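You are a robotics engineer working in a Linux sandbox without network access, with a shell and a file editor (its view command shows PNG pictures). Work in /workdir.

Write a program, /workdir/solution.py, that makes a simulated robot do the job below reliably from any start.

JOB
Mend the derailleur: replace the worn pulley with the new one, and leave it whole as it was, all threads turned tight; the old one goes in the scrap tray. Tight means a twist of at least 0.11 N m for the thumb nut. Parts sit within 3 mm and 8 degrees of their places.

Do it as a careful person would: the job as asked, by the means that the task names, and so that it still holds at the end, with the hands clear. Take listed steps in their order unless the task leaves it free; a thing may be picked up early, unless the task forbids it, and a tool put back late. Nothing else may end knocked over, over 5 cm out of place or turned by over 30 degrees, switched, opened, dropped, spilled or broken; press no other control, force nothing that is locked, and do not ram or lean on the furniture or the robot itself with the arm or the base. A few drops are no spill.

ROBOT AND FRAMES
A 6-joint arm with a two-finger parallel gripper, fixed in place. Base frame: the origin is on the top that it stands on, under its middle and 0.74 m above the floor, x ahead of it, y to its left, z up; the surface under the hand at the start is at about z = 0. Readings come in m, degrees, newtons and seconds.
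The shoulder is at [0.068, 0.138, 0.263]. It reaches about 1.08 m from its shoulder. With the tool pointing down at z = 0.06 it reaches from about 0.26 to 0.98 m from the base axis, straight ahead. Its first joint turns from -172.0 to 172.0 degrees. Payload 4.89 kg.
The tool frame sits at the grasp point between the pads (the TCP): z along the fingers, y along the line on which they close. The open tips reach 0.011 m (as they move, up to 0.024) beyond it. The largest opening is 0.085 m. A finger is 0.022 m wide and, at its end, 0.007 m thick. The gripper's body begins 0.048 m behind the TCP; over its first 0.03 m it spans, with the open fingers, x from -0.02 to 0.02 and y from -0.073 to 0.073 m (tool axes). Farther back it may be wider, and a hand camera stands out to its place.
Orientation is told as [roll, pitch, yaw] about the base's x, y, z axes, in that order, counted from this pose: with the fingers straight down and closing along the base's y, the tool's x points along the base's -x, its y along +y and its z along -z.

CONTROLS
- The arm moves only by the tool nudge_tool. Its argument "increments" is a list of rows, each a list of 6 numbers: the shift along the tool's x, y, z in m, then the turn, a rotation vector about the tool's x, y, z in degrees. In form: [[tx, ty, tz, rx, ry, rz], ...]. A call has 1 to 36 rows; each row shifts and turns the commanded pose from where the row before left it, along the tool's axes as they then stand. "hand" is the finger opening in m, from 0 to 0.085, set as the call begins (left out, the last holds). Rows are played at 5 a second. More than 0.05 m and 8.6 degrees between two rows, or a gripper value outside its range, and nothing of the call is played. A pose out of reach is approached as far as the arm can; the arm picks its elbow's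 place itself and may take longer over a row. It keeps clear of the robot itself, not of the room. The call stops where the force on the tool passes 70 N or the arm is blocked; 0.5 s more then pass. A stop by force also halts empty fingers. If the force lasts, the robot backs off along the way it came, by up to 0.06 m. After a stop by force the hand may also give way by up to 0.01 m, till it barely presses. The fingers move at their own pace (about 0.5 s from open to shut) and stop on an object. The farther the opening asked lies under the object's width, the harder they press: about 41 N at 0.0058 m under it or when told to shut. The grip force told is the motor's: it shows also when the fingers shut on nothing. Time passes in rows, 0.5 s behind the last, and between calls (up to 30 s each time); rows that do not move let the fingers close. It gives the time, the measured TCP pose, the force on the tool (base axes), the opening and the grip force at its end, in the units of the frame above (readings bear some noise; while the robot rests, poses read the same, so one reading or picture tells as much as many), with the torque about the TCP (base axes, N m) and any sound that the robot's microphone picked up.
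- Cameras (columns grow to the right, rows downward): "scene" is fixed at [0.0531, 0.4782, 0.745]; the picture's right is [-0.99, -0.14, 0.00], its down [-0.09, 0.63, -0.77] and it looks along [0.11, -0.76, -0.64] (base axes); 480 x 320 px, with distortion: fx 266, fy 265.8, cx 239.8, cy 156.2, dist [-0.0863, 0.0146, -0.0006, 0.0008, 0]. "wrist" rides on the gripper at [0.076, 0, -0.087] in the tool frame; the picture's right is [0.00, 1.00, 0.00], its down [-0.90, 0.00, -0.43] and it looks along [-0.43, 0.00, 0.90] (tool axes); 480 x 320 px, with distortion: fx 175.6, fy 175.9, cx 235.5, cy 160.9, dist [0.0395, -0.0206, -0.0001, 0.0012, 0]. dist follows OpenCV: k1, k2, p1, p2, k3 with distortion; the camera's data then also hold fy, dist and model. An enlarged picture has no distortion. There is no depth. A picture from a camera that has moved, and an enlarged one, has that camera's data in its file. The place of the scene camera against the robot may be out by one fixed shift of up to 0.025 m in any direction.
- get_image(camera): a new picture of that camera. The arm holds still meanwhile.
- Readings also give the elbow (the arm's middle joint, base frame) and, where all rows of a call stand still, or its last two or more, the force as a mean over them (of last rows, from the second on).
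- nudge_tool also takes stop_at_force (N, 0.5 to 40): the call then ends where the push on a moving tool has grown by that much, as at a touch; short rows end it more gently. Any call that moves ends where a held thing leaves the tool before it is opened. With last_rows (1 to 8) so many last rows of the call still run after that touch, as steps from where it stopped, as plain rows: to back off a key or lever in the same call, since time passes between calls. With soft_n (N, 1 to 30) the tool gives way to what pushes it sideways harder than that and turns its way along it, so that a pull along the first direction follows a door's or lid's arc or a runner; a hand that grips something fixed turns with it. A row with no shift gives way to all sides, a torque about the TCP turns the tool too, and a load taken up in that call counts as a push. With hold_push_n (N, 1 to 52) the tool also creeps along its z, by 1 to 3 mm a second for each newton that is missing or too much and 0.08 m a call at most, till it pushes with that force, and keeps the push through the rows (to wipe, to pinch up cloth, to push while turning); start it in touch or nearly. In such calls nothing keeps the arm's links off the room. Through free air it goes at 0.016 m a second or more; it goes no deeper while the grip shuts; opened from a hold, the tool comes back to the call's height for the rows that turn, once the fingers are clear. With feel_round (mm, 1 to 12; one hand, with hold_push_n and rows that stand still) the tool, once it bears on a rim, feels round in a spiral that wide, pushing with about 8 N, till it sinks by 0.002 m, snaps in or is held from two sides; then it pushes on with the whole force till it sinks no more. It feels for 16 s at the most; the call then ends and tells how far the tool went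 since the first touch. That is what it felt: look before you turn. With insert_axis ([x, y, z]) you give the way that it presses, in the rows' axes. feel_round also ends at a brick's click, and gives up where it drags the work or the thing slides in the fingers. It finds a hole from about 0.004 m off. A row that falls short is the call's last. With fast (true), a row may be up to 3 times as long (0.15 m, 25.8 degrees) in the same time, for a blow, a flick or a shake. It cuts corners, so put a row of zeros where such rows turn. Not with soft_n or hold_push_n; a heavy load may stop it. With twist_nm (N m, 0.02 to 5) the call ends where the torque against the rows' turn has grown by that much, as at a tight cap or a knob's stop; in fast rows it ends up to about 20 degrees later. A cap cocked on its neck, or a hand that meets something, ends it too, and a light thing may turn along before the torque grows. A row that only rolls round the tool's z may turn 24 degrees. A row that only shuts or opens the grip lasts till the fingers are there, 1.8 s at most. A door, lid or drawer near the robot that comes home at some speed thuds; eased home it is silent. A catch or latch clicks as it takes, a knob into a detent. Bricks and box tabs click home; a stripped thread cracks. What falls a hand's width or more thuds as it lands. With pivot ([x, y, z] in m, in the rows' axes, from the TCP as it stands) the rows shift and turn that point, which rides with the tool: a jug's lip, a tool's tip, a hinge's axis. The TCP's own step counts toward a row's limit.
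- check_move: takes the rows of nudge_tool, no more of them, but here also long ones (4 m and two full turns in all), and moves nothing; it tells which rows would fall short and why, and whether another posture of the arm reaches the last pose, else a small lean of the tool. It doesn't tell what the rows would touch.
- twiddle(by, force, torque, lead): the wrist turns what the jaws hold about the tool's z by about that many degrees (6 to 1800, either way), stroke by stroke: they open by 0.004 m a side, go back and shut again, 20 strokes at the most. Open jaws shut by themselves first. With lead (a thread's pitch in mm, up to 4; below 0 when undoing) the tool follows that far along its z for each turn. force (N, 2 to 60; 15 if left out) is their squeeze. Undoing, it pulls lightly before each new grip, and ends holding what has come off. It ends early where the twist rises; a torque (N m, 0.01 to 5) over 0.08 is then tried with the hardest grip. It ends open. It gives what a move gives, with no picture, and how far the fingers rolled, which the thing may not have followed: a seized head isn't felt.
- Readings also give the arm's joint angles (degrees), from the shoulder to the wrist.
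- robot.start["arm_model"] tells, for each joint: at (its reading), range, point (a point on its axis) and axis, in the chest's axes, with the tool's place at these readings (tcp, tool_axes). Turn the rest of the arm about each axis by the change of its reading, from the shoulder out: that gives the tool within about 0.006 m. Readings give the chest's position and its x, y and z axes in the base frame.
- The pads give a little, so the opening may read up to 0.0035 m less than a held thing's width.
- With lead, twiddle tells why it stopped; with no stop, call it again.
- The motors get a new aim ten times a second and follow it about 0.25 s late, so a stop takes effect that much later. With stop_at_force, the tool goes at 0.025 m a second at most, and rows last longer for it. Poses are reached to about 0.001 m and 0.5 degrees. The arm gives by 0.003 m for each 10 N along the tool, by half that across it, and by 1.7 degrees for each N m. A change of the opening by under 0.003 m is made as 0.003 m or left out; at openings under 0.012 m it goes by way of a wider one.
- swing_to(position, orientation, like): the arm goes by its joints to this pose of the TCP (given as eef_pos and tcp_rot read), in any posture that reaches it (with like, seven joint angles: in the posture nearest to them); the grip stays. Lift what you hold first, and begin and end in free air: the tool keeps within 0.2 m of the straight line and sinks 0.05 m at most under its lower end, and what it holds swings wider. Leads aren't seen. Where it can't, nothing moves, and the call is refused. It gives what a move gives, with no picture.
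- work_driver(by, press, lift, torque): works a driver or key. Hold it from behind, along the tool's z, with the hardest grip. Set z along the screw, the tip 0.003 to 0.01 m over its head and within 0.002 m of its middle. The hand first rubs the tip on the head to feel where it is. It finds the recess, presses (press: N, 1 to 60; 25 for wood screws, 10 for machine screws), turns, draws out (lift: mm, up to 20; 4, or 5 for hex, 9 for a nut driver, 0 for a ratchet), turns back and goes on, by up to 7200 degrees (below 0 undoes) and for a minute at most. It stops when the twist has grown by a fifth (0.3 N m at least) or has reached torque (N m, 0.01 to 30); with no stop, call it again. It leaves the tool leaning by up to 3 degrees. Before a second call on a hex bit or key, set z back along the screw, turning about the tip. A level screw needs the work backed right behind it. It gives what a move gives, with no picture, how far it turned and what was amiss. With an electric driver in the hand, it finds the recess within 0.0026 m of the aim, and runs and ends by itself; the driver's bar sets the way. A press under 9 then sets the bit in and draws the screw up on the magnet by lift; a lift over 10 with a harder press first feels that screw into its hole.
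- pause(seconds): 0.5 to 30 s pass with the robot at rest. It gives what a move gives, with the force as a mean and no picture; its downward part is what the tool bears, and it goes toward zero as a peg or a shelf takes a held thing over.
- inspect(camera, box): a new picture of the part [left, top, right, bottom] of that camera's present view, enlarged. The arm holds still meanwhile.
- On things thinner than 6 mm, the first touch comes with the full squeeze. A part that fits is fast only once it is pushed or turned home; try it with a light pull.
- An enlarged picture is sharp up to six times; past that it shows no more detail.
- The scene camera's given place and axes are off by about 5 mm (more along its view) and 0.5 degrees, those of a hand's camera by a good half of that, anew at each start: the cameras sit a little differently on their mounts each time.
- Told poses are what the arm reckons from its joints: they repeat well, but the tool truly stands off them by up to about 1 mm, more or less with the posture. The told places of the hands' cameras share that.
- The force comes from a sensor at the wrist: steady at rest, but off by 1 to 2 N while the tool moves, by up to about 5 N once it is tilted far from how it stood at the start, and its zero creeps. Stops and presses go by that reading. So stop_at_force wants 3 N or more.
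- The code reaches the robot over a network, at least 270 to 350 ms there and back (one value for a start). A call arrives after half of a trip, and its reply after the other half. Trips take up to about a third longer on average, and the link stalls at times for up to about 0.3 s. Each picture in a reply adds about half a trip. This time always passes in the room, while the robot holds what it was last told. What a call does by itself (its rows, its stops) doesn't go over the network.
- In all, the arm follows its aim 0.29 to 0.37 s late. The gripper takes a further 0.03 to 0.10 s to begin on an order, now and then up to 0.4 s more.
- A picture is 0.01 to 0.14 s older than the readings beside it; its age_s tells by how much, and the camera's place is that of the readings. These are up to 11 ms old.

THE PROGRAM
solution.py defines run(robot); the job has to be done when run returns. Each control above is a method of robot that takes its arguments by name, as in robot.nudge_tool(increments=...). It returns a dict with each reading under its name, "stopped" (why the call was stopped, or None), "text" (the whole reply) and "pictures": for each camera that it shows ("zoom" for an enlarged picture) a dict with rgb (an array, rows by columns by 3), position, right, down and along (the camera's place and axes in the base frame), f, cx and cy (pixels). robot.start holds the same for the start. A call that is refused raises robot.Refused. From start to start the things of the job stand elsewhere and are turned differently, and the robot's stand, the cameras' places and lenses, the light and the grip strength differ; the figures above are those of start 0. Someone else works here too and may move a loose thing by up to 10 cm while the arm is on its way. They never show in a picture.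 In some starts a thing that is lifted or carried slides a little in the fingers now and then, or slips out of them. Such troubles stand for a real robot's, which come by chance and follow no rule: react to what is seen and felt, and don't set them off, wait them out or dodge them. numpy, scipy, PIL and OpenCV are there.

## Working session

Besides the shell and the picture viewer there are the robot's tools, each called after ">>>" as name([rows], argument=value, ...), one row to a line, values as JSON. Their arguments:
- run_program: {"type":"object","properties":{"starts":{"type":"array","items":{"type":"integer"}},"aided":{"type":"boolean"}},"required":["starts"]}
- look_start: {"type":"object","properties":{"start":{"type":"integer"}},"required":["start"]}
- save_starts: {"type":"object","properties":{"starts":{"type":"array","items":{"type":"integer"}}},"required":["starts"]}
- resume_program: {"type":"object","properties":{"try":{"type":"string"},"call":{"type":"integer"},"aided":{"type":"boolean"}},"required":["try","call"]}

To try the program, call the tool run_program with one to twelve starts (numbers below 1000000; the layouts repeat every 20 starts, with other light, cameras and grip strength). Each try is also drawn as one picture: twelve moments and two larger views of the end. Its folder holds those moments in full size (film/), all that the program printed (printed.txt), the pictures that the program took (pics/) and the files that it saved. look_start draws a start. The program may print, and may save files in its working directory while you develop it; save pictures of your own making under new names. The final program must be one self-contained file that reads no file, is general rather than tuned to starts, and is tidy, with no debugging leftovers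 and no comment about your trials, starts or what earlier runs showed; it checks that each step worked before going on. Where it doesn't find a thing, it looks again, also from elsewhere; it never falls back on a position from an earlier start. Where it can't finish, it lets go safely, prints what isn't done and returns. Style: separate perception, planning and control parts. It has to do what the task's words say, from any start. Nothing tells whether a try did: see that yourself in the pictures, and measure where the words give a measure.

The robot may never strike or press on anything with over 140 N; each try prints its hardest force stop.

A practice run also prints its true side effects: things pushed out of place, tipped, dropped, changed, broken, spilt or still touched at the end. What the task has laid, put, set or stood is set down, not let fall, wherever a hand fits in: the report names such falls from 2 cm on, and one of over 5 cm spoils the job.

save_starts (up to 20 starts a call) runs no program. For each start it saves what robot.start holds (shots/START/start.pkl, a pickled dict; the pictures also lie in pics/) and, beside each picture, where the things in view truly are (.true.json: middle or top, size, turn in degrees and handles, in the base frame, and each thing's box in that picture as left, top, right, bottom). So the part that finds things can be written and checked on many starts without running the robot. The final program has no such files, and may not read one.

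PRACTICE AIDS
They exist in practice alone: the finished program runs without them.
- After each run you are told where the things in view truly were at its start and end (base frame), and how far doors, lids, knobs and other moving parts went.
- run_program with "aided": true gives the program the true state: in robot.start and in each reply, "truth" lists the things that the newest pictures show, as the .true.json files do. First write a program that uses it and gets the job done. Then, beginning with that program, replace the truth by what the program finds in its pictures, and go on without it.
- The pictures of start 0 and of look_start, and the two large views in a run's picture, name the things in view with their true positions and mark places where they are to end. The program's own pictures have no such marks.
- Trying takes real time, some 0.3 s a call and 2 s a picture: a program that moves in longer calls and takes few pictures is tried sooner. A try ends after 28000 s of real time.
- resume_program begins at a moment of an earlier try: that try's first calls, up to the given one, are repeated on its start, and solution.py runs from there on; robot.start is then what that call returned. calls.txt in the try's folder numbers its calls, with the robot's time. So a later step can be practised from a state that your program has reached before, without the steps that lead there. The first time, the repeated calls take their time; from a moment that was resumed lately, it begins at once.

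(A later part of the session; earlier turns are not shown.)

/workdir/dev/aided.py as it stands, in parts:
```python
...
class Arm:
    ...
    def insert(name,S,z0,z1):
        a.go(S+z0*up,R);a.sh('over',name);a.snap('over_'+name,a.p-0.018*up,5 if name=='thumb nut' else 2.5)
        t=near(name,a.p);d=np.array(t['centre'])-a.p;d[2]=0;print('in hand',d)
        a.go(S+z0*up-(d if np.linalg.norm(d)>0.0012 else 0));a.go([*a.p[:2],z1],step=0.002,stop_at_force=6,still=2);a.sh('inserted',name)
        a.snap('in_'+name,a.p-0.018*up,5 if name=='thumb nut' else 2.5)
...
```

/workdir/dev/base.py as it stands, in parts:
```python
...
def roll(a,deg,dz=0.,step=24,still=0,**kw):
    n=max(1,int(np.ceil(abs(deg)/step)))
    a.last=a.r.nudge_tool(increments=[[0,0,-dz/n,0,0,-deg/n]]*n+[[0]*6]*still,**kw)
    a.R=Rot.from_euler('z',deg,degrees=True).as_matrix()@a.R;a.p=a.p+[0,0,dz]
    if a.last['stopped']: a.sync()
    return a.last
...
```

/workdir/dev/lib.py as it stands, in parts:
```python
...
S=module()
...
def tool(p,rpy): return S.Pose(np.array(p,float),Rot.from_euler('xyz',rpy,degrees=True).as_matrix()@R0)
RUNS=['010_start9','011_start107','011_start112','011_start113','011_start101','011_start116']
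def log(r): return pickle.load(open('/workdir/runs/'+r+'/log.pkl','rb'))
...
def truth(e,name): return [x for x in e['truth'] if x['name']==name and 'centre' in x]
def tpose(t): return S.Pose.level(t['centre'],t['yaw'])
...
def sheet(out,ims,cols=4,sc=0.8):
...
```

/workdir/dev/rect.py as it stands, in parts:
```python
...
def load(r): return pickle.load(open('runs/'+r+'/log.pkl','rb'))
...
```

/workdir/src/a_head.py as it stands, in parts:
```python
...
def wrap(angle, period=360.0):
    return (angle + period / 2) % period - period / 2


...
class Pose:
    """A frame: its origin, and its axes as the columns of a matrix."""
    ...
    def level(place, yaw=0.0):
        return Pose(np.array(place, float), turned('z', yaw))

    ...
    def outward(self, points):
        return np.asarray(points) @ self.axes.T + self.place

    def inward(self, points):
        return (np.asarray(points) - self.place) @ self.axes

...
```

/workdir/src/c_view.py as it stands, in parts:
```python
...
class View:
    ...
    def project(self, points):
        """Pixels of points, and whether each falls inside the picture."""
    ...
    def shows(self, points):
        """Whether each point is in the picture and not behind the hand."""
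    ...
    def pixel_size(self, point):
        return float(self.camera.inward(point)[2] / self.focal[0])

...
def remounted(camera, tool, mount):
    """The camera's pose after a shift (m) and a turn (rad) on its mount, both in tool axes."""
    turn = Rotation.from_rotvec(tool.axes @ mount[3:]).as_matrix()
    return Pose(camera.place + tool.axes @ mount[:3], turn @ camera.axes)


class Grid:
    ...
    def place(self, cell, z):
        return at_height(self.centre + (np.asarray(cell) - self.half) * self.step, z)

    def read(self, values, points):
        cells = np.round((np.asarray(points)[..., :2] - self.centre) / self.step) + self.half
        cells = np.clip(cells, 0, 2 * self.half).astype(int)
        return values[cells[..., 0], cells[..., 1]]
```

View /workdir/pics/m1.png

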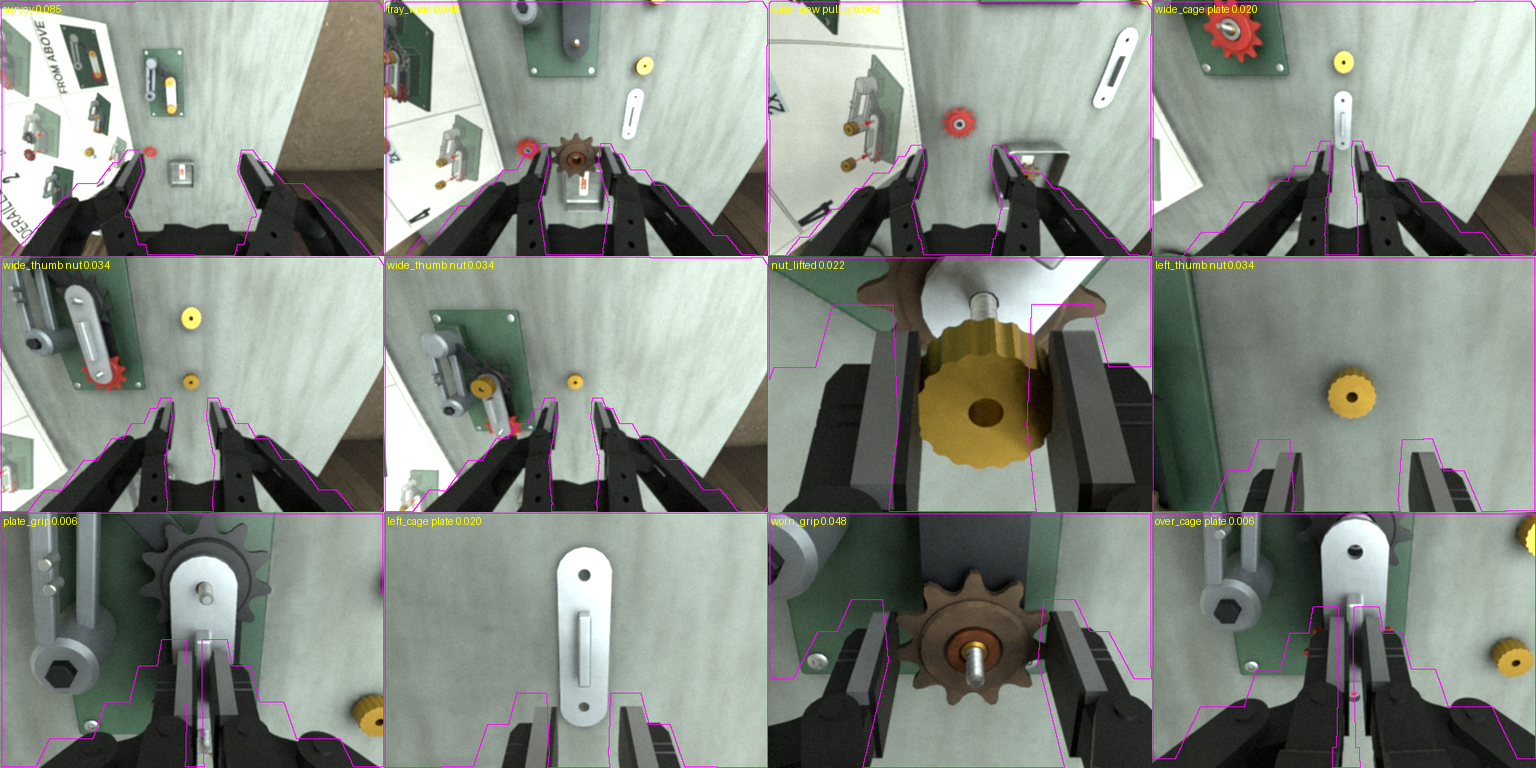

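```bash
cd /workdir && cat >> src/b_things.py <<'EOF'
# Colour weights under which an edge shows as a fall from the thing to what lies beside it.
BRASS = (0.4, 0.6, -1.0)
RED = (1.0, -0.6, -0.4)
RUST = (1.6, -0.8, -0.8)
GREEN = (-0.6, 1.0, -0.4)
STEEL = (-0.3, 0.3, 1.0)


@dataclass
class Outline:
    """Points along a thing's upright walls, in its own frame."""
    points: np.ndarray      # x, y
    normals: np.ndarray     # x, y, out of the material
    levels: np.ndarray      # z of the wall's upper and lower edge
    weights: np.ndarray     # colour weights
    one_way: np.ndarray     # whether the colour always falls outward

    @staticmethod
    def along(loop, levels, weights, one_way=True, hole=False):
        """From a closed counter-clockwise loop."""
        run = np.roll(loop, -1, 0) - np.roll(loop, 1, 0)
        normals = np.stack([run[:, 1], -run[:, 0]], 1) / np.linalg.norm(run, axis=1, keepdims=True)
        count = len(loop)
        return Outline(loop, -normals if hole else normals, np.tile(levels, (count, 1)),
                       np.tile(weights, (count, 1)), np.full(count, one_way))

    def __add__(self, other):
        return Outline(*(np.concatenate(pair) for pair in zip(vars(self).values(), vars(other).values())))

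    def only(self, keep):
        return Outline(*(values[keep] for values in vars(self).values()))


def round_loop(radius, count, centre=(0.0, 0.0)):
    """A loop whose radius is a number or a function of the angle in degrees."""
    angles = (np.arange(count) + 0.5) * 360 / count
    radii = radius(angles) if callable(radius) else radius
    return np.stack([radii * np.cos(np.radians(angles)), radii * np.sin(np.radians(angles))], 1) + centre


def oblong_loop(length, width, corner, count):
    """A rectangle with rounded corners, evenly sampled."""
    arc = round_loop(corner, 80)
    loop = arc + np.sign(arc) * (length / 2 - corner, width / 2 - corner)
    loop = np.vstack([loop, loop[:1]])
    way = np.concatenate([[0], np.cumsum(np.linalg.norm(np.diff(loop, axis=0), axis=1))])
    stops = np.arange(count) * way[-1] / count
    return np.stack([np.interp(stops, way, loop[:, k]) for k in (0, 1)], 1)


def nut_outline():
    flutes = round_loop(lambda a: 0.01095 + 0.00027 * np.cos(np.radians(18 * a)), 144)
    return (Outline.along(flutes, (0.006, -0.006), BRASS)
            + Outline.along(round_loop(0.00265, 24), (0.006, 0.006), BRASS, hole=True))


def pulley_outline(colour, bush_colour):
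    def tooth(angle):
        return np.interp(np.abs(wrap(angle, 360 / 11)), (0, 2, 4, 6, 8, 10, 13, 16.4),
                         (0.0251, 0.025, 0.0242, 0.023, 0.0213, 0.0201, 0.0192, 0.0189))
    teeth = Outline.along(round_loop(tooth, 264), (0.00125, -0.00125), colour)
    return (teeth.only(np.linalg.norm(teeth.points, axis=1) > 0.0203)
            + Outline.along(round_loop(0.008, 40), (0.005, 0.005), bush_colour))


def plate_outline():
    outline = Outline.along(oblong_loop(0.092, 0.024, 0.012, 140), (-0.003, -0.003), STEEL, False)
    for x in (-0.034, 0.034):
        outline += Outline.along(round_loop(0.0028, 20, (x, 0)), (-0.003, -0.003), STEEL, False, hole=True)
    return outline


EOF
cat > src/d_fit.py <<'EOF'
@dataclass
class Fit:
    pose: Pose
    support: float      # share of the outline in view that has an edge under it
    seen: float         # share of the outline that is in view


def outline_in_view(outline, pose, view):
    """The outline's edges that make the silhouette in this view, as points in the thing's frame."""
    eye = pose.inward(view.camera.place)
    facing = np.sum(outline.normals * (eye[:2] - outline.points), 1) > 0
    return np.column_stack([outline.points, np.where(facing, outline.levels[:, 1], outline.levels[:, 0])])


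def nearest_edges(outline, pose, view, image, reach):
    """Looks across each outline point for its edge: gives the points, the directions looked
    along, the edges' pixels and their heights in grey levels (zero where none is in view)."""
    own = outline_in_view(outline, pose, view)
    points = pose.outward(own)
    pixels = view.project(points)[0]
    run = np.column_stack([-outline.normals[:, 1], outline.normals[:, 0], np.zeros(len(own))])
    along = view.project(pose.outward(own + 1e-4 * run))[0] - pixels
    along /= np.linalg.norm(along, axis=1, keepdims=True) + 1e-12
    across = np.stack([-along[:, 1], along[:, 0]], 1)

    span = max(reach / view.pixel_size(pose.place), 2.5)
    steps = np.arange(-np.ceil(span) - 2, np.ceil(span) + 3)
    lines = pixels[:, None] + steps[None, :, None] * across[:, None]
    colours = cv2.remap(image, lines.astype(np.float32), None, cv2.INTER_LINEAR,
                        borderMode=cv2.BORDER_REPLICATE)
    profile = np.einsum('nsc,nc->ns', colours, outline.weights)
    fall = profile[:, :-2] - profile[:, 2:]
    fall = np.where(outline.one_way[:, None], fall, np.abs(fall))
    before, here, after = fall[:, :-2], fall[:, 1:-1], fall[:, 2:]
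    peaks = np.where((here >= before) & (here > after), np.maximum(here, 0), 0)
    best = np.argmax(np.sqrt(peaks) * np.exp(-(steps[2:-2] / span) ** 2), 1)
    pick = np.arange(len(own)), best
    bend = np.minimum(before[pick] - 2 * here[pick] + after[pick], -1e-6)
    offset = steps[2:-2][best] + np.clip(0.5 * (before[pick] - after[pick]) / bend, -0.5, 0.5)
    shown = view.shows(points)
    return own, across, pixels + offset[:, None] * across, np.where(shown, peaks[pick], 0), shown


def fit_outline(outline, views, guess, slack, reach, axes=np.eye(3)):
    """Moves an outline from the guess onto the edges in the views.

    slack tells how far the guess may be off (three shifts and three turns about the given axes),
    and reach how far from the outline edges are looked for at first."""
    slack = np.concatenate([slack[:3], np.radians(slack[3:])])
    images = [cv2.GaussianBlur(view.rgb, (0, 0), 1.0) for view in views]

    def moved(change):
        change = change * slack
        turn = Rotation.from_rotvec(axes @ change[3:]).as_matrix()
        return Pose(guess.place + axes @ change[:3], turn @ guess.axes)

    def misses(change, found):
        pose = moved(change)
        return np.concatenate([np.sum((view.project(pose.outward(own))[0] - edge) * across, 1)
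                               * view.pixel_size(guess.place)
                               for view, (own, across, edge, _, _) in zip(views, found)])

    fine = np.concatenate([np.full(len(outline.points), max(0.00015, 0.6 * view.pixel_size(guess.place)))
                           for view in views])
    change = np.zeros(6)
    for span in np.geomspace(reach, 0.0006, 7):
        found = [nearest_edges(outline, moved(change), view, image, span)
                 for view, image in zip(views, images)]
        height = np.concatenate([f[3] for f in found])
        miss = misses(change, found)
        slope = np.stack([(misses(change + 1e-3 * unit, found) - miss) / 1e-3 for unit in np.eye(6)], 1)
        trust = np.clip((height - 1.0) / 5.0, 0, 1) * 0.15 / fine ** 2
        step = np.zeros(6)
        for _ in range(5):
            weight = trust / (1 + ((miss + slope @ step) / np.maximum(fine, span / 4)) ** 2) ** 2
            step = np.linalg.solve(slope.T @ (slope * weight[:, None]) + np.eye(6),
                                   -slope.T @ (weight * miss) - change)
        change = change + step
    shown = np.concatenate([f[4] for f in found])
    held = (np.abs(misses(change, found)) < 2 * fine) & (height > 2.0)
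    return Fit(moved(change), held.sum() / max(shown.sum(), 1), shown.mean())


def best_fit(outline, views, guesses, slack, reach, axes=np.eye(3)):
    return max((fit_outline(outline, views, guess, slack, reach, axes) for guess in guesses),
               key=lambda fit: fit.support * np.sqrt(fit.seen))


EOF
cat >> dev/lib.py <<'EOF'
def draw(v,outline,pose,gain=1.5):
    im=np.clip(v.rgb*gain,0,255).astype(np.uint8).copy()
    P=pose.outward(S.outline_in_view(outline,pose,v));px=v.project(P)[0];ok=v.shows(P)
    for p,o in zip(px,ok):
        cv2.circle(im,tuple(int(round(x*16)) for x in np.clip(p,-1e4,1e4)),12,(0,255,255) if o else (255,0,255),-1,cv2.LINE_AA,4)
    return im
EOF
cat > /tmp/t2.py <<'EOF'
import sys,time;sys.path.insert(0,'/workdir/dev')
from lib import *
np.set_printoptions(precision=2,suppress=True,linewidth=150)
nut=S.nut_outline();mounts={}
for r in RUNS:
    L=log(r);obs=[];t0=time.time()
    for e in L:
        if e['tag'].startswith('calib') and 'wide' not in e['tag']:
            v=view(e);t=min(truth(e,'thumb nut'),key=lambda x:np.linalg.norm(np.array(x['centre'])-e['P']))
            f=S.best_fit(nut,[v],[S.Pose.level(t['centre'],y) for y in (0,10)],[.005,.005,1e-5,.01,.01,10],0.007)
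            g=S.fit_outline(nut,[v],f.pose,[.005,.005,.005,.01,.01,10],0.001)
            h=S.fit_outline(nut,[v],f.pose,[.005,.005,.005,10,10,10],0.001)
            print(r,e['tag'],v.tool.axes.T@(f.pose.place-t['centre'])*1e3,'%.2f'%f.support,v.tool.axes.T@(g.pose.place-t['centre'])*1e3,'%.2f'%g.support,v.tool.axes.T@(h.pose.place-t['centre'])*1e3,'%.1f %.2f'%(h.pose.tilt,h.support))
    print(time.time()-t0)
EOF
python /tmp/t2.py
```

```text
010_start9 calib0_0 [-1.43 -0.45 -0.01] 0.67 [-1.87 -0.46  0.62] 0.67 [-1.86 -0.44  0.62] 0.4 0.68
010_start9 calib0_1 [-1.28 -0.28  0.  ] 0.66 [-2.11 -0.28  1.2 ] 0.65 [-4.62 -0.24  4.75] 2.0 0.88
010_start9 calib-90_0 [-0.89  0.61  0.  ] 0.65 [-1.27  0.62  0.56] 0.67 [-3.64  0.58  3.92] 3.0 0.86
010_start9 calib-90_1 [-1.19  0.53 -0.  ] 0.67 [-1.28  0.53  0.12] 0.67 [-1.39  0.54  0.27] 0.5 0.67
010_start9 calib-150_0 [-0.05  0.33  0.  ] 0.67 [-0.67  0.34  0.9 ] 0.68 [-2.37  0.33  3.  ] 4.1 0.89
010_start9 calib-150_1 [-0.35  0.4  -0.  ] 0.68 [-0.38  0.4   0.05] 0.68 [-0.37  0.43  0.03] 0.6 0.68
0.2811706066131592
011_start107 calib0_0 [-0.95  3.15 -0.  ] 0.43 [-4.92  3.36  5.59] 0.64 [-4.87  3.36  5.53] 0.3 0.64
011_start107 calib0_1 [-1.4   3.9  -0.01] 0.40 [-5.43  4.11  5.77] 0.64 [-5.37  4.08  5.68] 0.5 0.64
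011_start107 calib-90_0 [-1.8   2.47 -0.  ] 0.42 [-5.39  2.79  5.24] 0.65 [-5.62  2.78  5.55] 0.8 0.66
011_start107 calib-90_1 [-1.37  3.19  0.01] 0.42 [-4.73  3.39  4.87] 0.65 [-4.74  3.37  4.87] 0.4 0.64
011_start107 calib30_0 [-0.97  3.78  0.  ] 0.42 [-4.73  3.8   5.32] 0.68 [-4.8   3.82  5.41] 0.3 0.68
011_start107 calib30_1 [-1.54  3.83  0.01] 0.40 [-5.3   3.96  5.34] 0.66 [-5.3   3.99  5.34] 0.8 0.64
0.2702336311340332
011_start112 calib0_0 [0.49 0.32 0.  ] 0.64 [-1.03  0.28  2.22] 0.65 [-1.03  0.28  2.22] 0.4 0.65
011_start112 calib0_1 [ 0.3   0.73 -0.  ] 0.64 [-1.11  0.65  2.1 ] 0.65 [-1.18  0.64  2.2 ] 0.5 0.66
011_start112 calib-90_0 [ 0.38  1.19 -0.01] 0.64 [-0.99  1.22  2.  ] 0.67 [-1.12  1.21  2.19] 0.6 0.68
011_start112 calib-90_1 [0.6  1.24 0.  ] 0.64 [-0.65  1.25  1.86] 0.66 [-0.78  1.26  2.05] 0.7 0.67
011_start112 calib30_0 [0.54 0.   0.  ] 0.65 [-0.72  0.02  1.85] 0.67 [-0.73  0.01  1.87] 0.3 0.68
011_start112 calib30_1 [ 0.29 -0.13 -0.  ] 0.65 [-0.83 -0.13  1.64] 0.66 [-0.81 -0.14  1.62] 0.3 0.66
0.26129984855651855
011_start113 calib0_0 [ 1.04 -3.27 -0.01] 0.63 [ 2.2  -2.88 -2.04] 0.85 [ 2.29 -2.92 -2.15] 2.4 0.84
011_start113 calib0_1 [ 1.09 -3.09 -0.01] 0.66 [ 2.12 -2.73 -1.89] 0.85 [ 2.27 -2.74 -2.11] 2.7 0.84
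011_start113 calib-90_0 [ 0.49 -3.26  0.01] 0.64 [ 1.67 -3.57 -2.06] 0.87 [ 1.77 -3.52 -2.2 ] 2.4 0.84
011_start113 calib-90_1 [ 0.48 -3.59 -0.02] 0.64 [ 1.63 -3.87 -2.09] 0.85 [ 1.85 -3.81 -2.38] 2.5 0.85
011_start113 calib30_0 [ 0.66 -1.53 -0.  ] 0.66 [ 1.79 -1.9  -1.93] 0.86 [ 1.88 -1.85 -2.02] 2.0 0.84
011_start113 calib30_1 [ 1.18 -2.18 -0.01] 0.67 [ 2.3  -2.49 -1.97] 0.86 [ 2.32 -2.44 -1.99] 2.3 0.86
0.26145195960998535
011_start101 calib0_0 [4.37 0.79 0.01] 0.44 [0.74 0.82 5.53] 0.65 [0.72 0.81 5.55] 0.2 0.65
011_start101 calib0_1 [ 4.36  0.82 -0.02] 0.50 [0.72 0.86 5.6 ] 0.67 [0.61 0.84 5.75] 0.5 0.67
011_start101 calib-90_0 [ 4.23  1.11 -0.02] 0.40 [0.95 1.05 5.03] 0.66 [0.62 1.04 5.5 ] 0.8 0.69
011_start101 calib-90_1 [ 4.44  0.92 -0.  ] 0.43 [1.12 0.77 5.09] 0.67 [0.94 0.76 5.35] 0.6 0.68
011_start101 calib30_0 [-2.38  0.89 -0.  ] 0.36 [-0.05  0.88 -4.89] 0.39 [-0.35  0.88 -4.36] 2.3 0.40
011_start101 calib30_1 [-2.24  1.06  0.  ] 0.35 [ 0.28  1.06 -5.34] 0.39 [-0.21  1.05 -4.42] 2.6 0.39
0.2649822235107422
011_start116 calib0_0 [-0.62 -1.64 -0.  ] 0.66 [-0.75 -1.65  0.19] 0.66 [-0.78 -1.67  0.24] 0.4 0.66
011_start116 calib0_1 [-0.42 -1.63  0.01] 0.65 [-0.9  -1.64  0.7 ] 0.65 [-3.39 -1.66  4.27] 2.7 0.88
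011_start116 calib-90_0 [-0.27 -1.59  0.01] 0.65 [-0.85 -1.58  0.83] 0.67 [-3.19 -1.66  4.15] 2.9 0.85
011_start116 calib-90_1 [-0.63 -1.66 -0.  ] 0.65 [-0.97 -1.67  0.47] 0.65 [-3.4  -1.64  3.91] 2.6 0.87
011_start116 calib30_0 [-0.68 -1.64 -0.  ] 0.67 [-0.81 -1.65  0.19] 0.68 [-2.82 -1.67  2.95] 3.1 0.93
011_start116 calib30_1 [-0.7  -1.71  0.01] 0.66 [-0.81 -1.72  0.17] 0.64 [-0.77 -1.72  0.11] 0.5 0.66
0.2606391906738281
```

```bash
cd /workdir && cat > /tmp/t3.py <<'EOF'
import sys,time;sys.path.insert(0,'/workdir/dev')
from lib import *
nut=S.nut_outline();ims=[]
for r in RUNS:
    L=log(r)
    for e in L:
        if e['tag'] in('calib0_0',):
            v=view(e);t=min(truth(e,'thumb nut'),key=lambda x:np.linalg.norm(np.array(x['centre'])-e['P']))
            f=S.best_fit(nut,[v],[S.Pose.level(t['centre'],y) for y in (0,10)],[.005,.005,.005,.01,.01,10],0.007)
            c=v.project(f.pose.place)[0].astype(int)
            im=cv2.resize(np.clip(v.rgb*1.4,0,255).astype(np.uint8),None,fx=3,fy=3,interpolation=cv2.INTER_CUBIC)
            own,ac,ed,h,sh=S.nearest_edges(nut,f.pose,v,cv2.GaussianBlur(v.rgb,(0,0),1),0.0015)
            for p,q in zip(v.project(f.pose.outward(own))[0],ed):
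                cv2.circle(im,tuple(int(round((x*3+1)*16)) for x in p),20,(0,255,255),-1,cv2.LINE_AA,4)
                cv2.circle(im,tuple(int(round((x*3+1)*16)) for x in q),20,(255,0,255),-1,cv2.LINE_AA,4)
            im=np.pad(im,((300,300),(300,300),(0,0)))[c[1]*3:c[1]*3+600,c[0]*3:c[0]*3+600]
            ims.append((r,im))
sheet('m1.png',ims,3,0.85)
EOF
python /tmp/t3.py
```

```text
(no output)
```

View /workdir/pics/m1.png

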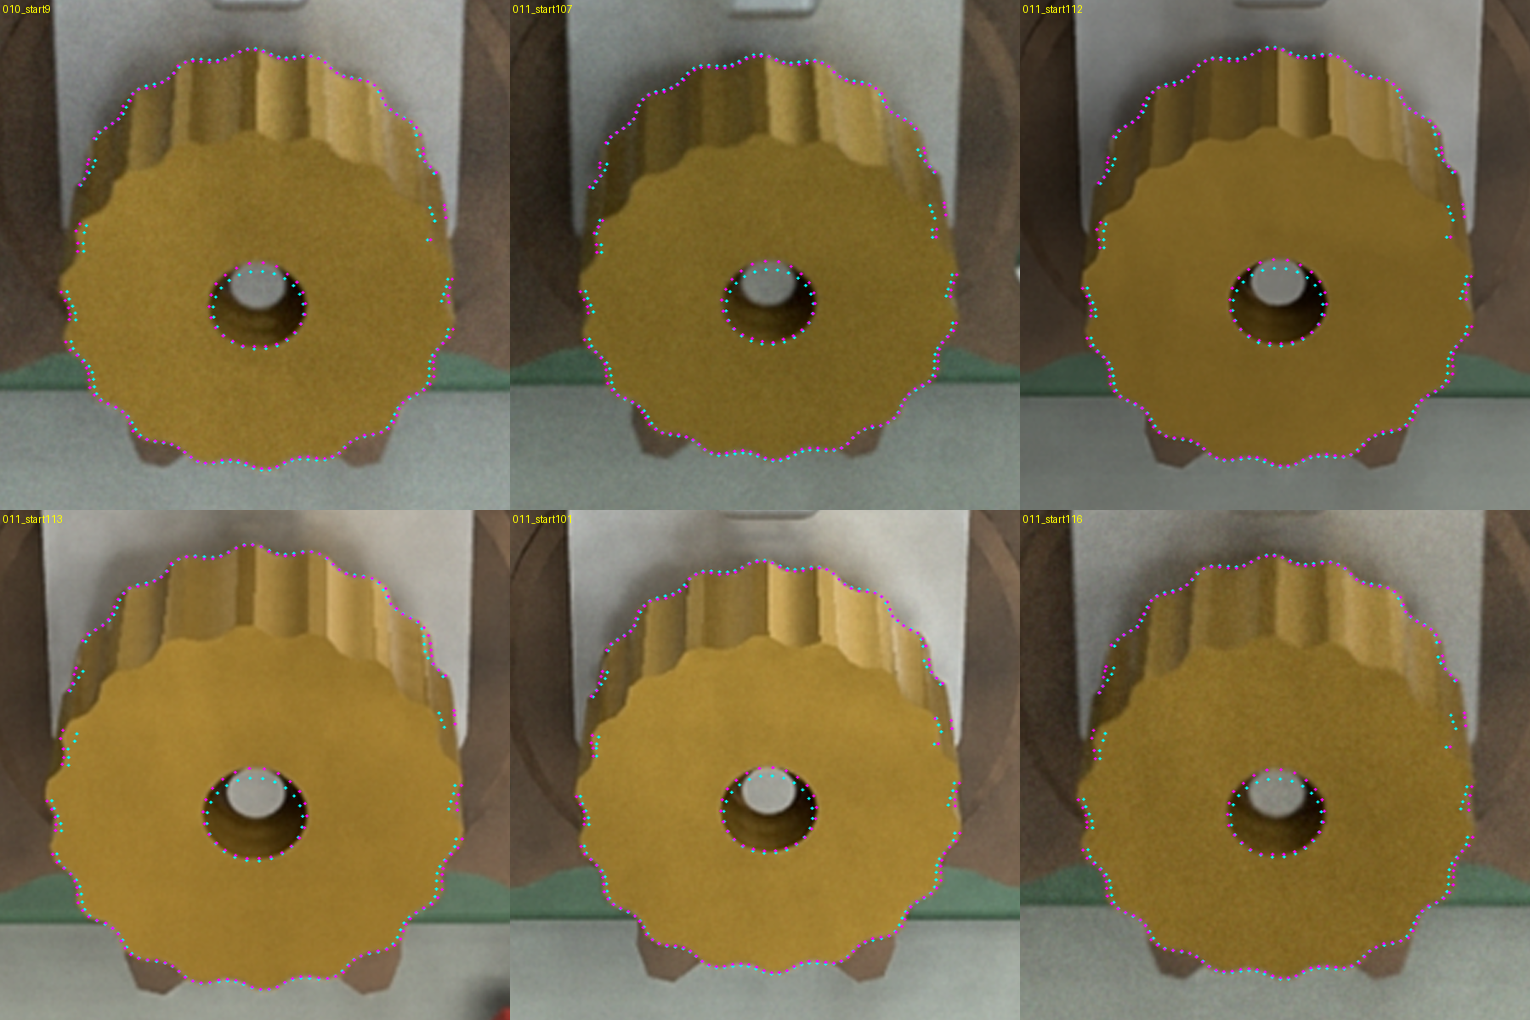

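```bash
cd /workdir && cat > dev/shape.py <<'EOF'
from lib import *
from scipy.optimize import least_squares
np.set_printoptions(precision=2,suppress=True,linewidth=150)
def shapefit(build,q0,items,rounds=6,span=0.0009,free=(0,1,2,5)):
    q=np.array(q0,float);poses=[p for v,p in items];ims=[cv2.GaussianBlur(v.rgb,(0,0),1) for v,p in items];n=len(free)
    def mv(p,d):
        c=np.zeros(6);c[list(free)]=d
        return S.Pose(p.place+c[:3]*1e-3,Rot.from_rotvec(c[3:],degrees=True).as_matrix()@p.axes)
    for it in range(rounds):
        o=build(q);F=[S.nearest_edges(o,p,v,im,span) for (v,_),p,im in zip(items,poses,ims)]
        tops=[np.isclose(f[0][:,2],o.levels[:,0]) for f in F]
        def res(x):
            o=build(x[:len(q)]);out=[]
            for k,((v,_),p,f,t) in enumerate(zip(items,poses,F,tops)):
                own=np.column_stack([o.points,np.where(t,o.levels[:,0],o.levels[:,1])])
                pp=mv(p,x[len(q)+n*k:len(q)+n*k+n])
                out.append(np.sum((v.project(pp.outward(own))[0]-f[2])*f[1],1)*v.pixel_size(p.place)*1e3*(f[3]>3))
            return np.concatenate(out)
        r=least_squares(res,np.concatenate([q,np.zeros(n*len(items))]),loss='cauchy',f_scale=0.15,max_nfev=8)
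        poses=[mv(p,r.x[len(q)+n*k:len(q)+n*k+n]) for k,p in enumerate(poses)];q=r.x[:len(q)]
    print(q,'med',np.median(np.abs(r.fun[r.fun!=0])),(np.abs(r.fun)<0.2).mean())
    return q,poses
EOF
cat > /tmp/t4.py <<'EOF'
import sys,time;sys.path.insert(0,'/workdir/dev')
from shape import *
nut=S.nut_outline()
def build(q):
    amp,amp2,h,rh,rb=q*1e-3
    fl=S.round_loop(lambda a:0.011+amp*np.cos(np.radians(18*a))+amp2*np.cos(np.radians(36*a)),144)
    return S.Outline.along(fl,(0.006,0.006-h),S.BRASS)+S.Outline.along(S.round_loop(rh,24),(0.006+rb,0.006+rb),S.BRASS,hole=True)
for r in RUNS:
    items=[]
    for e in log(r):
        if e['tag'].startswith('calib') and 'wide' not in e['tag']:
            v=view(e);t=min(truth(e,'thumb nut'),key=lambda x:np.linalg.norm(np.array(x['centre'])-e['P']))
            f=S.best_fit(nut,[v],[S.Pose.level(np.array(t['centre'])+v.tool.axes[:,0]*dx,y) for y in (0,10) for dx in (0,0.003)],[.005,.005,.005,.01,.01,10],0.007)
            items.append((v,f.pose))
    shapefit(build,[0.27,0,12,2.65,0],items)
EOF
python /tmp/t4.py
```

```text
[ 0.28 -0.   10.13  2.76  0.04] med 0.02812987982448765 0.9692460317460317
[ 0.27 -0.   10.17  2.75 -0.02] med 0.03007965046199896 0.9761904761904762
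[ 0.28 -0.   10.17  2.78  0.02] med 0.018183694085531693 0.9761904761904762
[ 0.29 -0.   10.21  2.79 -0.06] med 0.017086368788855905 0.9722222222222222
[ 0.28 -0.   10.17  2.78  0.03] med 0.018245189005239342 0.9781746031746031
[ 0.28 -0.   10.16  2.76 -0.03] med 0.027151348525063478 0.9662698412698413
```

```bash
cd /workdir && sed -i 's/0.01095 + 0.00027/0.0108 + 0.00027/; s/Outline.along(flutes, (0.006, -0.006), BRASS)/Outline.along(flutes, (0.006, -0.004), BRASS)/; s/round_loop(0.00265, 24)/round_loop(0.00272, 24)/' src/b_things.py && cat > /tmp/t5.py <<'EOF'
import sys,time;sys.path.insert(0,'/workdir/dev')
from shape import *
from scipy.optimize import least_squares
nut=S.nut_outline();M={}
for r in RUNS:
    obs=[];L=log(r);pl=truth(L[0],'cage plate')[0]
    for e in L:
        if e['tag'].startswith('calib'):
            v=view(e)
            for t in truth(e,'thumb nut'):
                if 'wide' not in e['tag'] and np.linalg.norm(np.array(t['centre'])-e['P'])>0.01: continue
                f=S.best_fit(nut,[v],[S.Pose.level(np.array(t['centre'])+v.tool.axes[:,0]*dx,y) for y in (0,10) for dx in (0,0.003)],[.005,.005,.005,.01,.01,10],0.007)
                if f.support>0.7: obs.append((v,f,np.array(t['centre']),e['tag']))
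    # mount from the true places, rays only; then compare ranges
    def res(m):
        o=[]
        for v,f,c,_ in obs:
            a=v.camera.inward(f.pose.place);b=S.remounted(v.camera,v.tool,m).inward(c)
            o+=list((a[:2]/a[2]-b[:2]/b[2])*b[2]/0.0004)
        return np.concatenate([o,m[:3]/0.003,m[3:]/0.006])
    m=least_squares(res,np.zeros(6)).x;M[r]=m
    print(r,len(obs),m[:3]*1e3,np.degrees(m[3:]),'rms %.2f'%(res(m)[:-6].std()*0.4),'range ratio',np.array([v.camera.inward(f.pose.place)[2]/S.remounted(v.camera,v.tool,m).inward(c)[2]*100-100 for v,f,c,t in obs if 'wide' not in t]),'sup %.2f'%min(f.support for v,f,c,t in obs))
pickle.dump(M,open('/workdir/dev/mounts.pkl','wb'))
EOF
python /tmp/t5.py
```

```text
010_start9 12 [-0.07 -0.24  2.53] [ 0.07 -0.16 -0.2 ] rms 0.37 range ratio [1.28 1.66 1.1  1.04 1.11 0.69] sup 0.80
011_start107 12 [ 5.32 -3.65 -5.31] [ 0.06 -0.06 -0.19] rms 0.29 range ratio [-0.85 -0.39 -0.54 -0.92 -1.02 -0.61] sup 0.83
011_start112 12 [-0.42 -0.76  1.24] [-0.02 -0.18 -0.18] rms 0.36 range ratio [1.31 1.34 1.31 1.23 1.09 1.13] sup 0.93
011_start113 12 [-5.36  2.68  5.69] [-0.1   0.3   0.01] rms 0.44 range ratio [-0.85 -0.73 -0.67 -0.69 -0.8  -0.78] sup 0.95
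011_start101 12 [-1.3  -1.04 -3.82] [-0.02 -0.14 -0.15] rms 0.13 range ratio [0.23 0.3  0.12 0.16 0.08 0.09] sup 0.93
011_start116 12 [-0.26  1.19  1.41] [-0.1   0.01 -0.25] rms 0.12 range ratio [0.24 0.6  0.42 0.34 0.01 0.29] sup 0.90
```

```bash
cd /workdir && sed -i 's/0.0108 + 0.00027/0.01078 + 0.00027/' src/b_things.py && cat > /tmp/t5.py <<'EOF'
import sys,time;sys.path.insert(0,'/workdir/dev')
from shape import *
from scipy.optimize import least_squares
nut=S.nut_outline();M={}
for r in RUNS:
    obs=[];L=log(r);pl=truth(L[0],'cage plate')[0]
    for e in L:
        if e['tag'].startswith('calib'):
            v=view(e)
            for t in truth(e,'thumb nut'):
                if 'wide' not in e['tag'] and np.linalg.norm(np.array(t['centre'])-e['P'])>0.01: continue
                f=S.best_fit(nut,[v],[S.Pose.level(np.array(t['centre'])+v.tool.axes[:,0]*dx,y) for y in (0,10) for dx in (0,0.003)],[.005,.005,.008,.01,.01,10],0.007)
                if f.support>0.7: obs.append((v,f,np.array(t['centre']),e['tag']))
    def res(m,raw=False):
        o=[]
        for v,f,c,t in obs:
            a=v.camera.inward(f.pose.place);b=S.remounted(v.camera,v.tool,m).inward(c)
            o+=list((a[:2]/a[2]-b[:2]/b[2])*b[2]/0.0004)+[(a[2]-b[2])/(0.003 if 'wide' in t else 0.0004)]
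        return np.concatenate([o,m[:3]/0.003,m[3:]/0.006])
    m=least_squares(res,np.zeros(6)).x;M[r]=m
    print(r,len(obs),m[:3]*1e3,np.degrees(m[3:]),'rms',res(m)[:-6].reshape(-1,3).std(0)*0.4)
    out=[]
    for e in L:
        if 'nut' in e['tag'] and 'wide' not in e['tag']:
            v=view(e,mount=m);t=min(truth(e,'thumb nut'),key=lambda x:np.linalg.norm(np.array(x['centre'])-e['P']))
            f=S.best_fit(nut,[v],[S.Pose.level(t['centre'],y) for y in (0,10)],[.005,.005,.005,10,10,10],0.004)
            if r in RUNS[:2]: print('  ',e['tag'],(f.pose.place-t['centre'])*1e3,v.tool.inward(f.pose.place)*1e3,'tilt %.1f/%s sup %.2f seen %.2f'%(f.pose.tilt,t['tilt'],f.support,f.seen))
pickle.dump(M,open('/workdir/dev/mounts.pkl','wb'))
EOF
python /tmp/t5.py
```

```text
010_start9 12 [ 0.26 -0.01  1.08] [ 0.19 -0.01 -0.19] rms [0.41 0.43 0.35]
   nut_on_stud [ 1.21 -0.37 -0.31] [-0.29 -1.25 21.2 ] tilt 0.1/0 sup 0.93 seen 0.85
   nut_lifted [ 0.89 -0.27 -0.52] [-0.49 -0.72 18.13] tilt 0.5/0 sup 0.86 seen 0.89
   held_thumb nut [ 0.71 -0.83 -0.46] [-0.95 -1.26 18.46] tilt 1.4/0 sup 0.83 seen 0.86
   left_thumb nut [ 0.95 -0.69 -1.58] [-1.41 -2.14 90.08] tilt 1.6/0 sup 0.93 seen 1.00
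   nut_on_stud [ 1.44 -0.43 -0.1 ] [-0.65 -1.32 21.1 ] tilt 0.2/0 sup 0.89 seen 0.85
   nut_lifted [ 1.11 -0.18 -0.89] [-0.72 -0.95 18.89] tilt 0.5/0 sup 0.90 seen 0.88
   held_thumb nut [ 1.26 -0.05 -2.02] [-1.26 -1.19 19.93] tilt 2.1/0 sup 0.86 seen 0.87
   left_thumb nut [ 1.16 -0.25 -1.56] [-1.4  -1.54 90.17] tilt 1.5/0 sup 0.95 seen 1.00
   pre_thumb nut [ 1.15 -0.35 -0.76] [-1.55 -0.86 56.47] tilt 0.9/0 sup 0.98 seen 1.00
   grip_thumb nut [ 1.   -0.08 -0.53] [-0.92 -1.08 21.03] tilt 0.7/0 sup 0.88 seen 0.88
   over_thumb nut [ 1.91  0.01 -0.7 ] [-0.93 -1.28 21.4 ] tilt 0.2/0 sup 0.92 seen 0.86
   in_thumb nut [ 1.15 -0.46 -0.55] [-0.5  -0.93 21.15] tilt 0.4/0 sup 0.88 seen 0.88
   pre_thumb nut [ 0.56 -0.85 -0.8 ] [-0.67 -0.55 56.5 ] tilt 0.9/0 sup 0.98 seen 1.00
   grip_thumb nut [ 0.55 -0.39 -0.56] [-0.58 -0.99 21.06] tilt 0.6/0 sup 0.93 seen 0.88
   over_thumb nut [ 0.99 -0.54 -1.51] [-0.47 -0.97 21.71] tilt 0.1/0 sup 0.86 seen 0.88
   in_thumb nut [ 1.16 -0.39 -0.18] [-0.31 -1.34 21.38] tilt 0.5/0 sup 0.94 seen 0.86
011_start107 12 [ 5.23 -3.75 -3.85] [-0.02 -0.31 -0.18] rms [0.4  0.23 0.32]
   nut_on_stud [-0.55  0.24  0.19] [ 0.58  0.03 20.8 ] tilt 0.2/0 sup 0.89 seen 0.90
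   nut_lifted [ 0.85  1.35 -0.4 ] [-0.06  0.19 20.89] tilt 0.8/0 sup 0.90 seen 0.91
   held_thumb nut [ 0.24  0.49 -1.12] [-0.39  0.05 21.82] tilt 0.8/0 sup 0.91 seen 0.90
   left_thumb nut [ 0.57  0.35 -1.92] [-0.72 -0.5  91.22] tilt 1.6/0 sup 0.95 seen 1.00
   nut_on_stud [0.58 0.32 0.14] [-0.26  0.16 21.16] tilt 0.3/0 sup 0.92 seen 0.91
   nut_lifted [ 0.49  0.38 -0.85] [-0.12  0.03 21.05] tilt 0.1/0 sup 0.93 seen 0.89
   held_thumb nut [ 0.48 -0.31 -1.33] [-0.27 -0.08 21.63] tilt 0.4/0 sup 0.83 seen 0.92
   left_thumb nut [ 0.61  0.47 -1.72] [-0.47  0.98 91.32] tilt 1.7/0 sup 0.95 seen 1.00
   pre_thumb nut [ 0.24  1.04 -0.76] [-0.62  1.14 55.05] tilt 0.7/0 sup 0.96 seen 1.00
   grip_thumb nut [ 0.19  1.2  -0.14] [-0.21  0.03 19.94] tilt 0.5/0 sup 0.91 seen 0.90
   over_thumb nut [ 0.59  0.07 -1.41] [-1.89  0.21 21.3 ] tilt 0.3/0 sup 0.96 seen 0.90
   in_thumb nut [ 0.62  0.19 -0.47] [-0.59  0.2  20.97] tilt 0.4/0 sup 0.90 seen 0.91
   pre_thumb nut [ 0.23  0.89 -0.82] [-0.08  2.14 55.4 ] tilt 0.6/0 sup 0.98 seen 1.00
   grip_thumb nut [-0.28  0.5  -0.16] [ 0.03 -0.35 19.17] tilt 0.7/0 sup 0.89 seen 0.90
   over_thumb nut [ 1.    0.96 -1.32] [-0.78  0.36 20.21] tilt 0.5/0 sup 0.85 seen 0.90
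   in_thumb nut [-0.6   0.35 -0.12] [ 0.11  0.2  19.82] tilt 0.3/0 sup 0.88 seen 0.90
011_start112 12 [-0.19 -0.64 -0.48] [ 0.05  0.07 -0.19] rms [0.56 0.12 0.14]
011_start113 12 [-5.43  2.52  7.11] [-0.18  0.05  0.01] rms [0.58 0.25 0.16]
011_start101 12 [-1.25 -1.07 -3.85] [-0.03 -0.15 -0.15] rms [0.15 0.11 0.13]
011_start116 12 [-0.14  1.17  1.17] [-0.1   0.02 -0.25] rms [0.14 0.11 0.26]
```

```bash
cd /workdir && cat > /tmp/t6.py <<'EOF'
import sys,time;sys.path.insert(0,'/workdir/dev')
from shape import *
M=pickle.load(open('/workdir/dev/mounts.pkl','rb'))
NEW=S.pulley_outline(S.RED,tuple(-np.array(S.RED)));WORN=S.pulley_outline(S.RUST,S.RUST)
ims=[]
for name,o,col,bc,tags in (('new pulley',NEW,S.RED,tuple(-np.array(S.RED)),('pre_new pulley','grip_new pulley','over_new pulley','new_on')),('worn pulley',WORN,S.RUST,S.RUST,('worn_on','worn_lifted','held_worn pulley','left_worn pulley'))):
  for r in RUNS[:3]:
    items=[]
    for e in log(r):
        if e['tag'] in tags:
            v=view(e,mount=M[r]);t=truth(e,name)[0]
            f=S.best_fit(o,[v],[S.Pose.level(t['centre'],y) for y in (0,8,16,24)],[.005,.005,.005,.1,.1,10],0.004)
            if f.support>0.4: items.append((v,f.pose))
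            if r==RUNS[1]: ims.append((e['tag']+' %.2f'%f.support,draw(v,o,f.pose)))
    K=(0,2,4,6,8,10,13,16.4)
    def build(q):
        q=q*1e-3
        tooth=lambda a:np.interp(np.abs(S.wrap(a,360/11)),K,np.concatenate([[0.025],q[:7]]))
        T=S.Outline.along(S.round_loop(tooth,264),(q[7]/2,-q[7]/2),col)
        ang=np.abs(S.wrap((np.arange(264)+.5)*360/264,360/11))
        return T.only(ang<11)+S.Outline.along(S.round_loop(q[8],40),(q[9],q[9]),bc)
    q,P=shapefit(build,[25,24.2,23,21.3,20.1,19.2,18.9,2.5,8,5],items,span=0.0012)
    print(name,r,np.array([(p.place[2]) for p in P])*1e3,np.array([truth(e,name)[0]['centre'][2]*1e3 for e in log(r) if e['tag'] in tags]))
sheet('m1.png',ims,4,0.8)
EOF
python /tmp/t6.py
```

```text
[      24.75       23.91       22.58       20.69       19.81       19.03 40123425.56        2.15        8.45        3.43] med 0.06097764770944042 0.8402777777777778
new pulley 010_start9 [ 5.36  5.34 68.15 39.12] [ 5.  5. 68. 38.]
[      24.75       23.88       22.61       20.71       19.88       18.4  14263533.7         2.16        8.46        3.41] med 0.06599789598690423 0.8321759259259259
new pulley 011_start107 [ 5.94  6.03 69.24 39.67] [ 5.  5. 68. 38.]
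[ 2.47e+01  2.39e+01  2.25e+01  2.06e+01  1.98e+01  1.85e+01 -6.40e+10  2.29e+00  8.44e+00  3.28e+00] med 0.05582843664819121 0.8460648148148148
new pulley 011_start112 [ 5.74  5.7  67.72 39.02] [ 5.  5. 67. 38.]
[     24.73      23.85      22.49      20.53      19.8       17.17 -513654.13       1.83       7.94       4.06] med 0.08131122508277253 0.8449074074074074
worn pulley 010_start9 [39.68 79.48 20.92  8.65] [38. 78. 20.  9.]
[      24.67       23.85       22.36       20.45       19.75       18.46 -2697883.87        2.04        7.98        3.94] med 0.08457559102969238 0.8449074074074074
worn pulley 011_start107 [39.77 79.24 21.52  8.59] [38. 78. 21.  9.]
[      24.72       23.83       22.46       20.5        19.74       18.13 51059970.02        1.93        7.91        4.03] med 0.06788237981267455 0.8761574074074074
worn pulley 011_start112 [39.54 79.5  20.32  8.75] [38. 78. 19.  9.]
```

View /workdir/pics/m1.png

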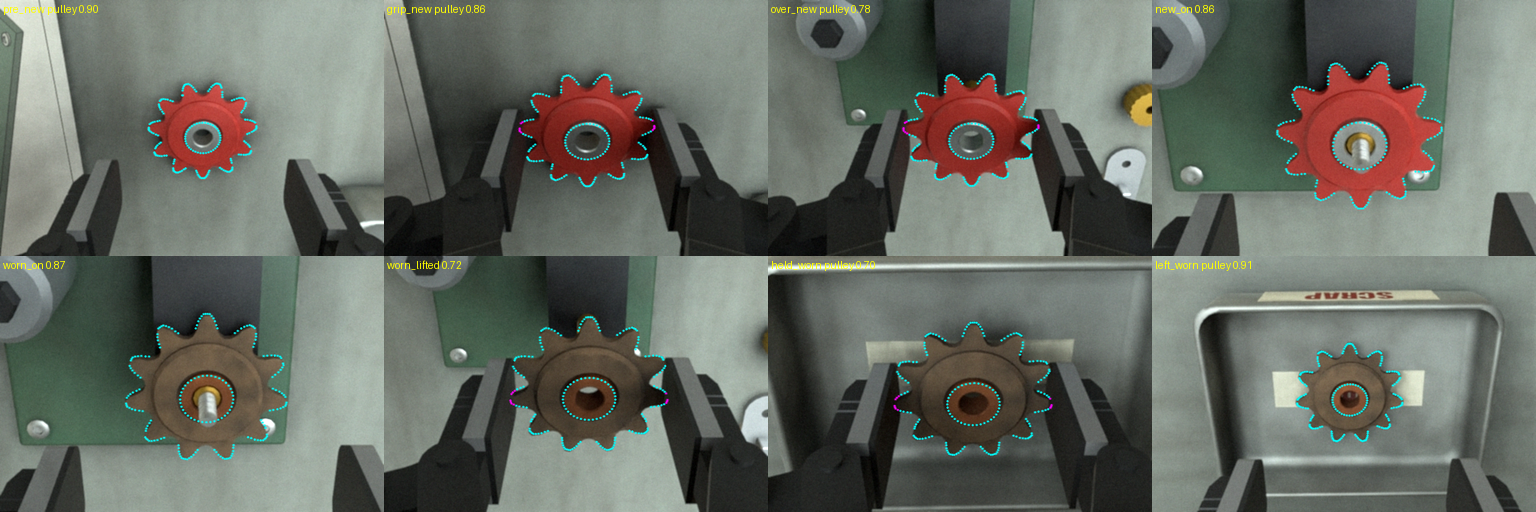

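```bash
cd /workdir && python - <<'EOF'
s=open('src/b_things.py').read()
a=s.index('def pulley_outline');b=s.index('def plate_outline')
s=s[:a]+'''def pulley_outline(colour, bush_radius, bush_top, bush_colour):
    def tooth(angle):
        return np.interp(np.abs(wrap(angle, 360 / 11)), (0, 2, 4, 6, 8, 10, 16.4),
                         (0.0252, 0.02493, 0.02408, 0.02273, 0.02083, 0.01998, 0.019))
    teeth = Outline.along(round_loop(tooth, 264), (0.001, -0.001), colour)
    return (teeth.only(np.linalg.norm(teeth.points, axis=1) > 0.0203)
            + Outline.along(round_loop(bush_radius, 40), (bush_top, bush_top), bush_colour))


'''+s[b:]
open('src/b_things.py','w').write(s)
EOF
cat > /tmp/t7.py <<'EOF'
import sys,time;sys.path.insert(0,'/workdir/dev')
from shape import *
M=pickle.load(open('/workdir/dev/mounts.pkl','rb'))
o=S.plate_outline();ims=[]
tags=('plate_on','plate_grip','plate_lifted','left_cage plate','pre_cage plate','grip_cage plate','over_cage plate','in_cage plate','plate_back')
def build(q):
    q=q*1e-3
    O=S.Outline.along(S.oblong_loop(q[0],q[1],q[1]/2,140),(-0.003,-0.003-q[2]),S.STEEL,False)
    for x in (-0.034,0.034): O+=S.Outline.along(S.round_loop(q[3],20,(x,0)),(-0.003,-0.003),S.STEEL,False,hole=True)
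    return O
for r in RUNS[:3]:
    items=[]
    for e in log(r):
        if e['tag'] in tags:
            v=view(e,mount=M[r]);t=truth(e,'cage plate')[0]
            f=S.fit_outline(o,[v],tpose(t),[.003,.003,.003,3,3,5],0.003)
            print(e['tag'],(f.pose.place-t['centre'])*1e3,'yaw %.1f tilt %.1f/%s sup %.2f seen %.2f'%(S.wrap(f.pose.yaw-t['yaw']),f.pose.tilt,t['tilt'],f.support,f.seen))
            if e['tag'] in('left_cage plate','pre_cage plate'): items.append((v,f.pose))
            if e['tag'] in('plate_on','pre_cage plate','over_cage plate','in_cage plate'): ims.append((e['tag']+' %.2f'%f.support,draw(v,o,f.pose)))
    q,P=shapefit(build,[92,24,0,2.8],items,span=0.0012)
sheet('m1.png',ims,4,0.8)
EOF
python /tmp/t7.py
```

```text
plate_on [ 0.49 -0.64 -0.18] yaw 0.1 tilt 0.4/0 sup 0.90 seen 0.87
plate_grip [ 0.74 -0.6  -0.5 ] yaw 0.2 tilt 0.2/0 sup 0.84 seen 0.55
plate_lifted [ 0.95 -0.39 -0.08] yaw 0.6 tilt 0.4/0 sup 0.92 seen 0.56
left_cage plate [ 0.23 -0.89 -0.55] yaw -0.0 tilt 0.1/0 sup 1.00 seen 1.00
pre_cage plate [ 0.34 -0.94 -0.45] yaw -0.0 tilt 0.1/0 sup 1.00 seen 1.00
grip_cage plate [ 0.49  0.22 -0.33] yaw 0.2 tilt 0.3/0 sup 0.96 seen 0.57
over_cage plate [ 0.62 -1.2  -0.44] yaw 0.2 tilt 0.3/0 sup 0.93 seen 0.56
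in_cage plate [ 0.55 -1.   -0.84] yaw 0.2 tilt 0.4/0 sup 0.86 seen 0.56
plate_back [ 0.3  -1.08 -0.32] yaw 0.2 tilt 0.4/0 sup 0.93 seen 0.88
[  91.87   23.97 -190.24    2.72] med 0.02101732831566135 1.0
plate_on [-0.18  0.31  0.06] yaw 0.2 tilt 0.2/0 sup 0.91 seen 0.89
plate_grip [-0.42  1.11  0.3 ] yaw 0.4 tilt 0.5/2 sup 0.82 seen 0.54
plate_lifted [-0.54  0.71  0.43] yaw 0.2 tilt 0.5/2 sup 0.92 seen 0.54
left_cage plate [-0.76  0.43 -0.45] yaw 0.3 tilt 0.6/0 sup 1.00 seen 1.00
pre_cage plate [-0.84  0.46 -0.65] yaw 0.2 tilt 0.4/0 sup 1.00 seen 0.91
grip_cage plate [-0.44  0.68 -0.21] yaw 0.2 tilt 0.5/0 sup 0.98 seen 0.55
over_cage plate [-0.79  1.26  0.65] yaw 0.3 tilt 0.1/0 sup 0.94 seen 0.55
in_cage plate [-0.43  0.46  0.06] yaw 0.3 tilt 0.2/0 sup 0.85 seen 0.54
plate_back [-0.33  0.64  0.05] yaw 0.2 tilt 0.2/0 sup 0.93 seen 0.89
[ 91.78  23.94 -45.25   2.69] med 0.030686386111133557 0.9555555555555556
plate_on [ 0.06  0.2  -0.61] yaw 0.2 tilt 0.4/0 sup 0.91 seen 0.89
plate_grip [ 0.32  0.3  -0.62] yaw -0.1 tilt 0.4/0 sup 0.88 seen 0.56
plate_lifted [-0.01  0.22 -0.78] yaw -0.2 tilt 0.2/0 sup 0.92 seen 0.56
left_cage plate [ 0.09  0.2  -0.99] yaw -0.0 tilt 0.4/0 sup 1.00 seen 1.00
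pre_cage plate [-0.13  0.33 -0.9 ] yaw -0.0 tilt 0.4/0 sup 1.00 seen 1.00
grip_cage plate [ 0.02  0.29 -0.58] yaw -0.3 tilt 0.4/0 sup 0.97 seen 0.56
over_cage plate [-0.12  0.11 -0.13] yaw -0.4 tilt 0.1/0 sup 0.91 seen 0.53
in_cage plate [ 0.22  0.32 -0.66] yaw -0.1 tilt 0.6/0 sup 0.84 seen 0.52
plate_back [ 0.47 -0.   -0.67] yaw -0.3 tilt 0.1/0 sup 0.90 seen 0.88
[  91.78   23.93 -665.84    2.79] med 0.020618313887642757 0.9972222222222222
```

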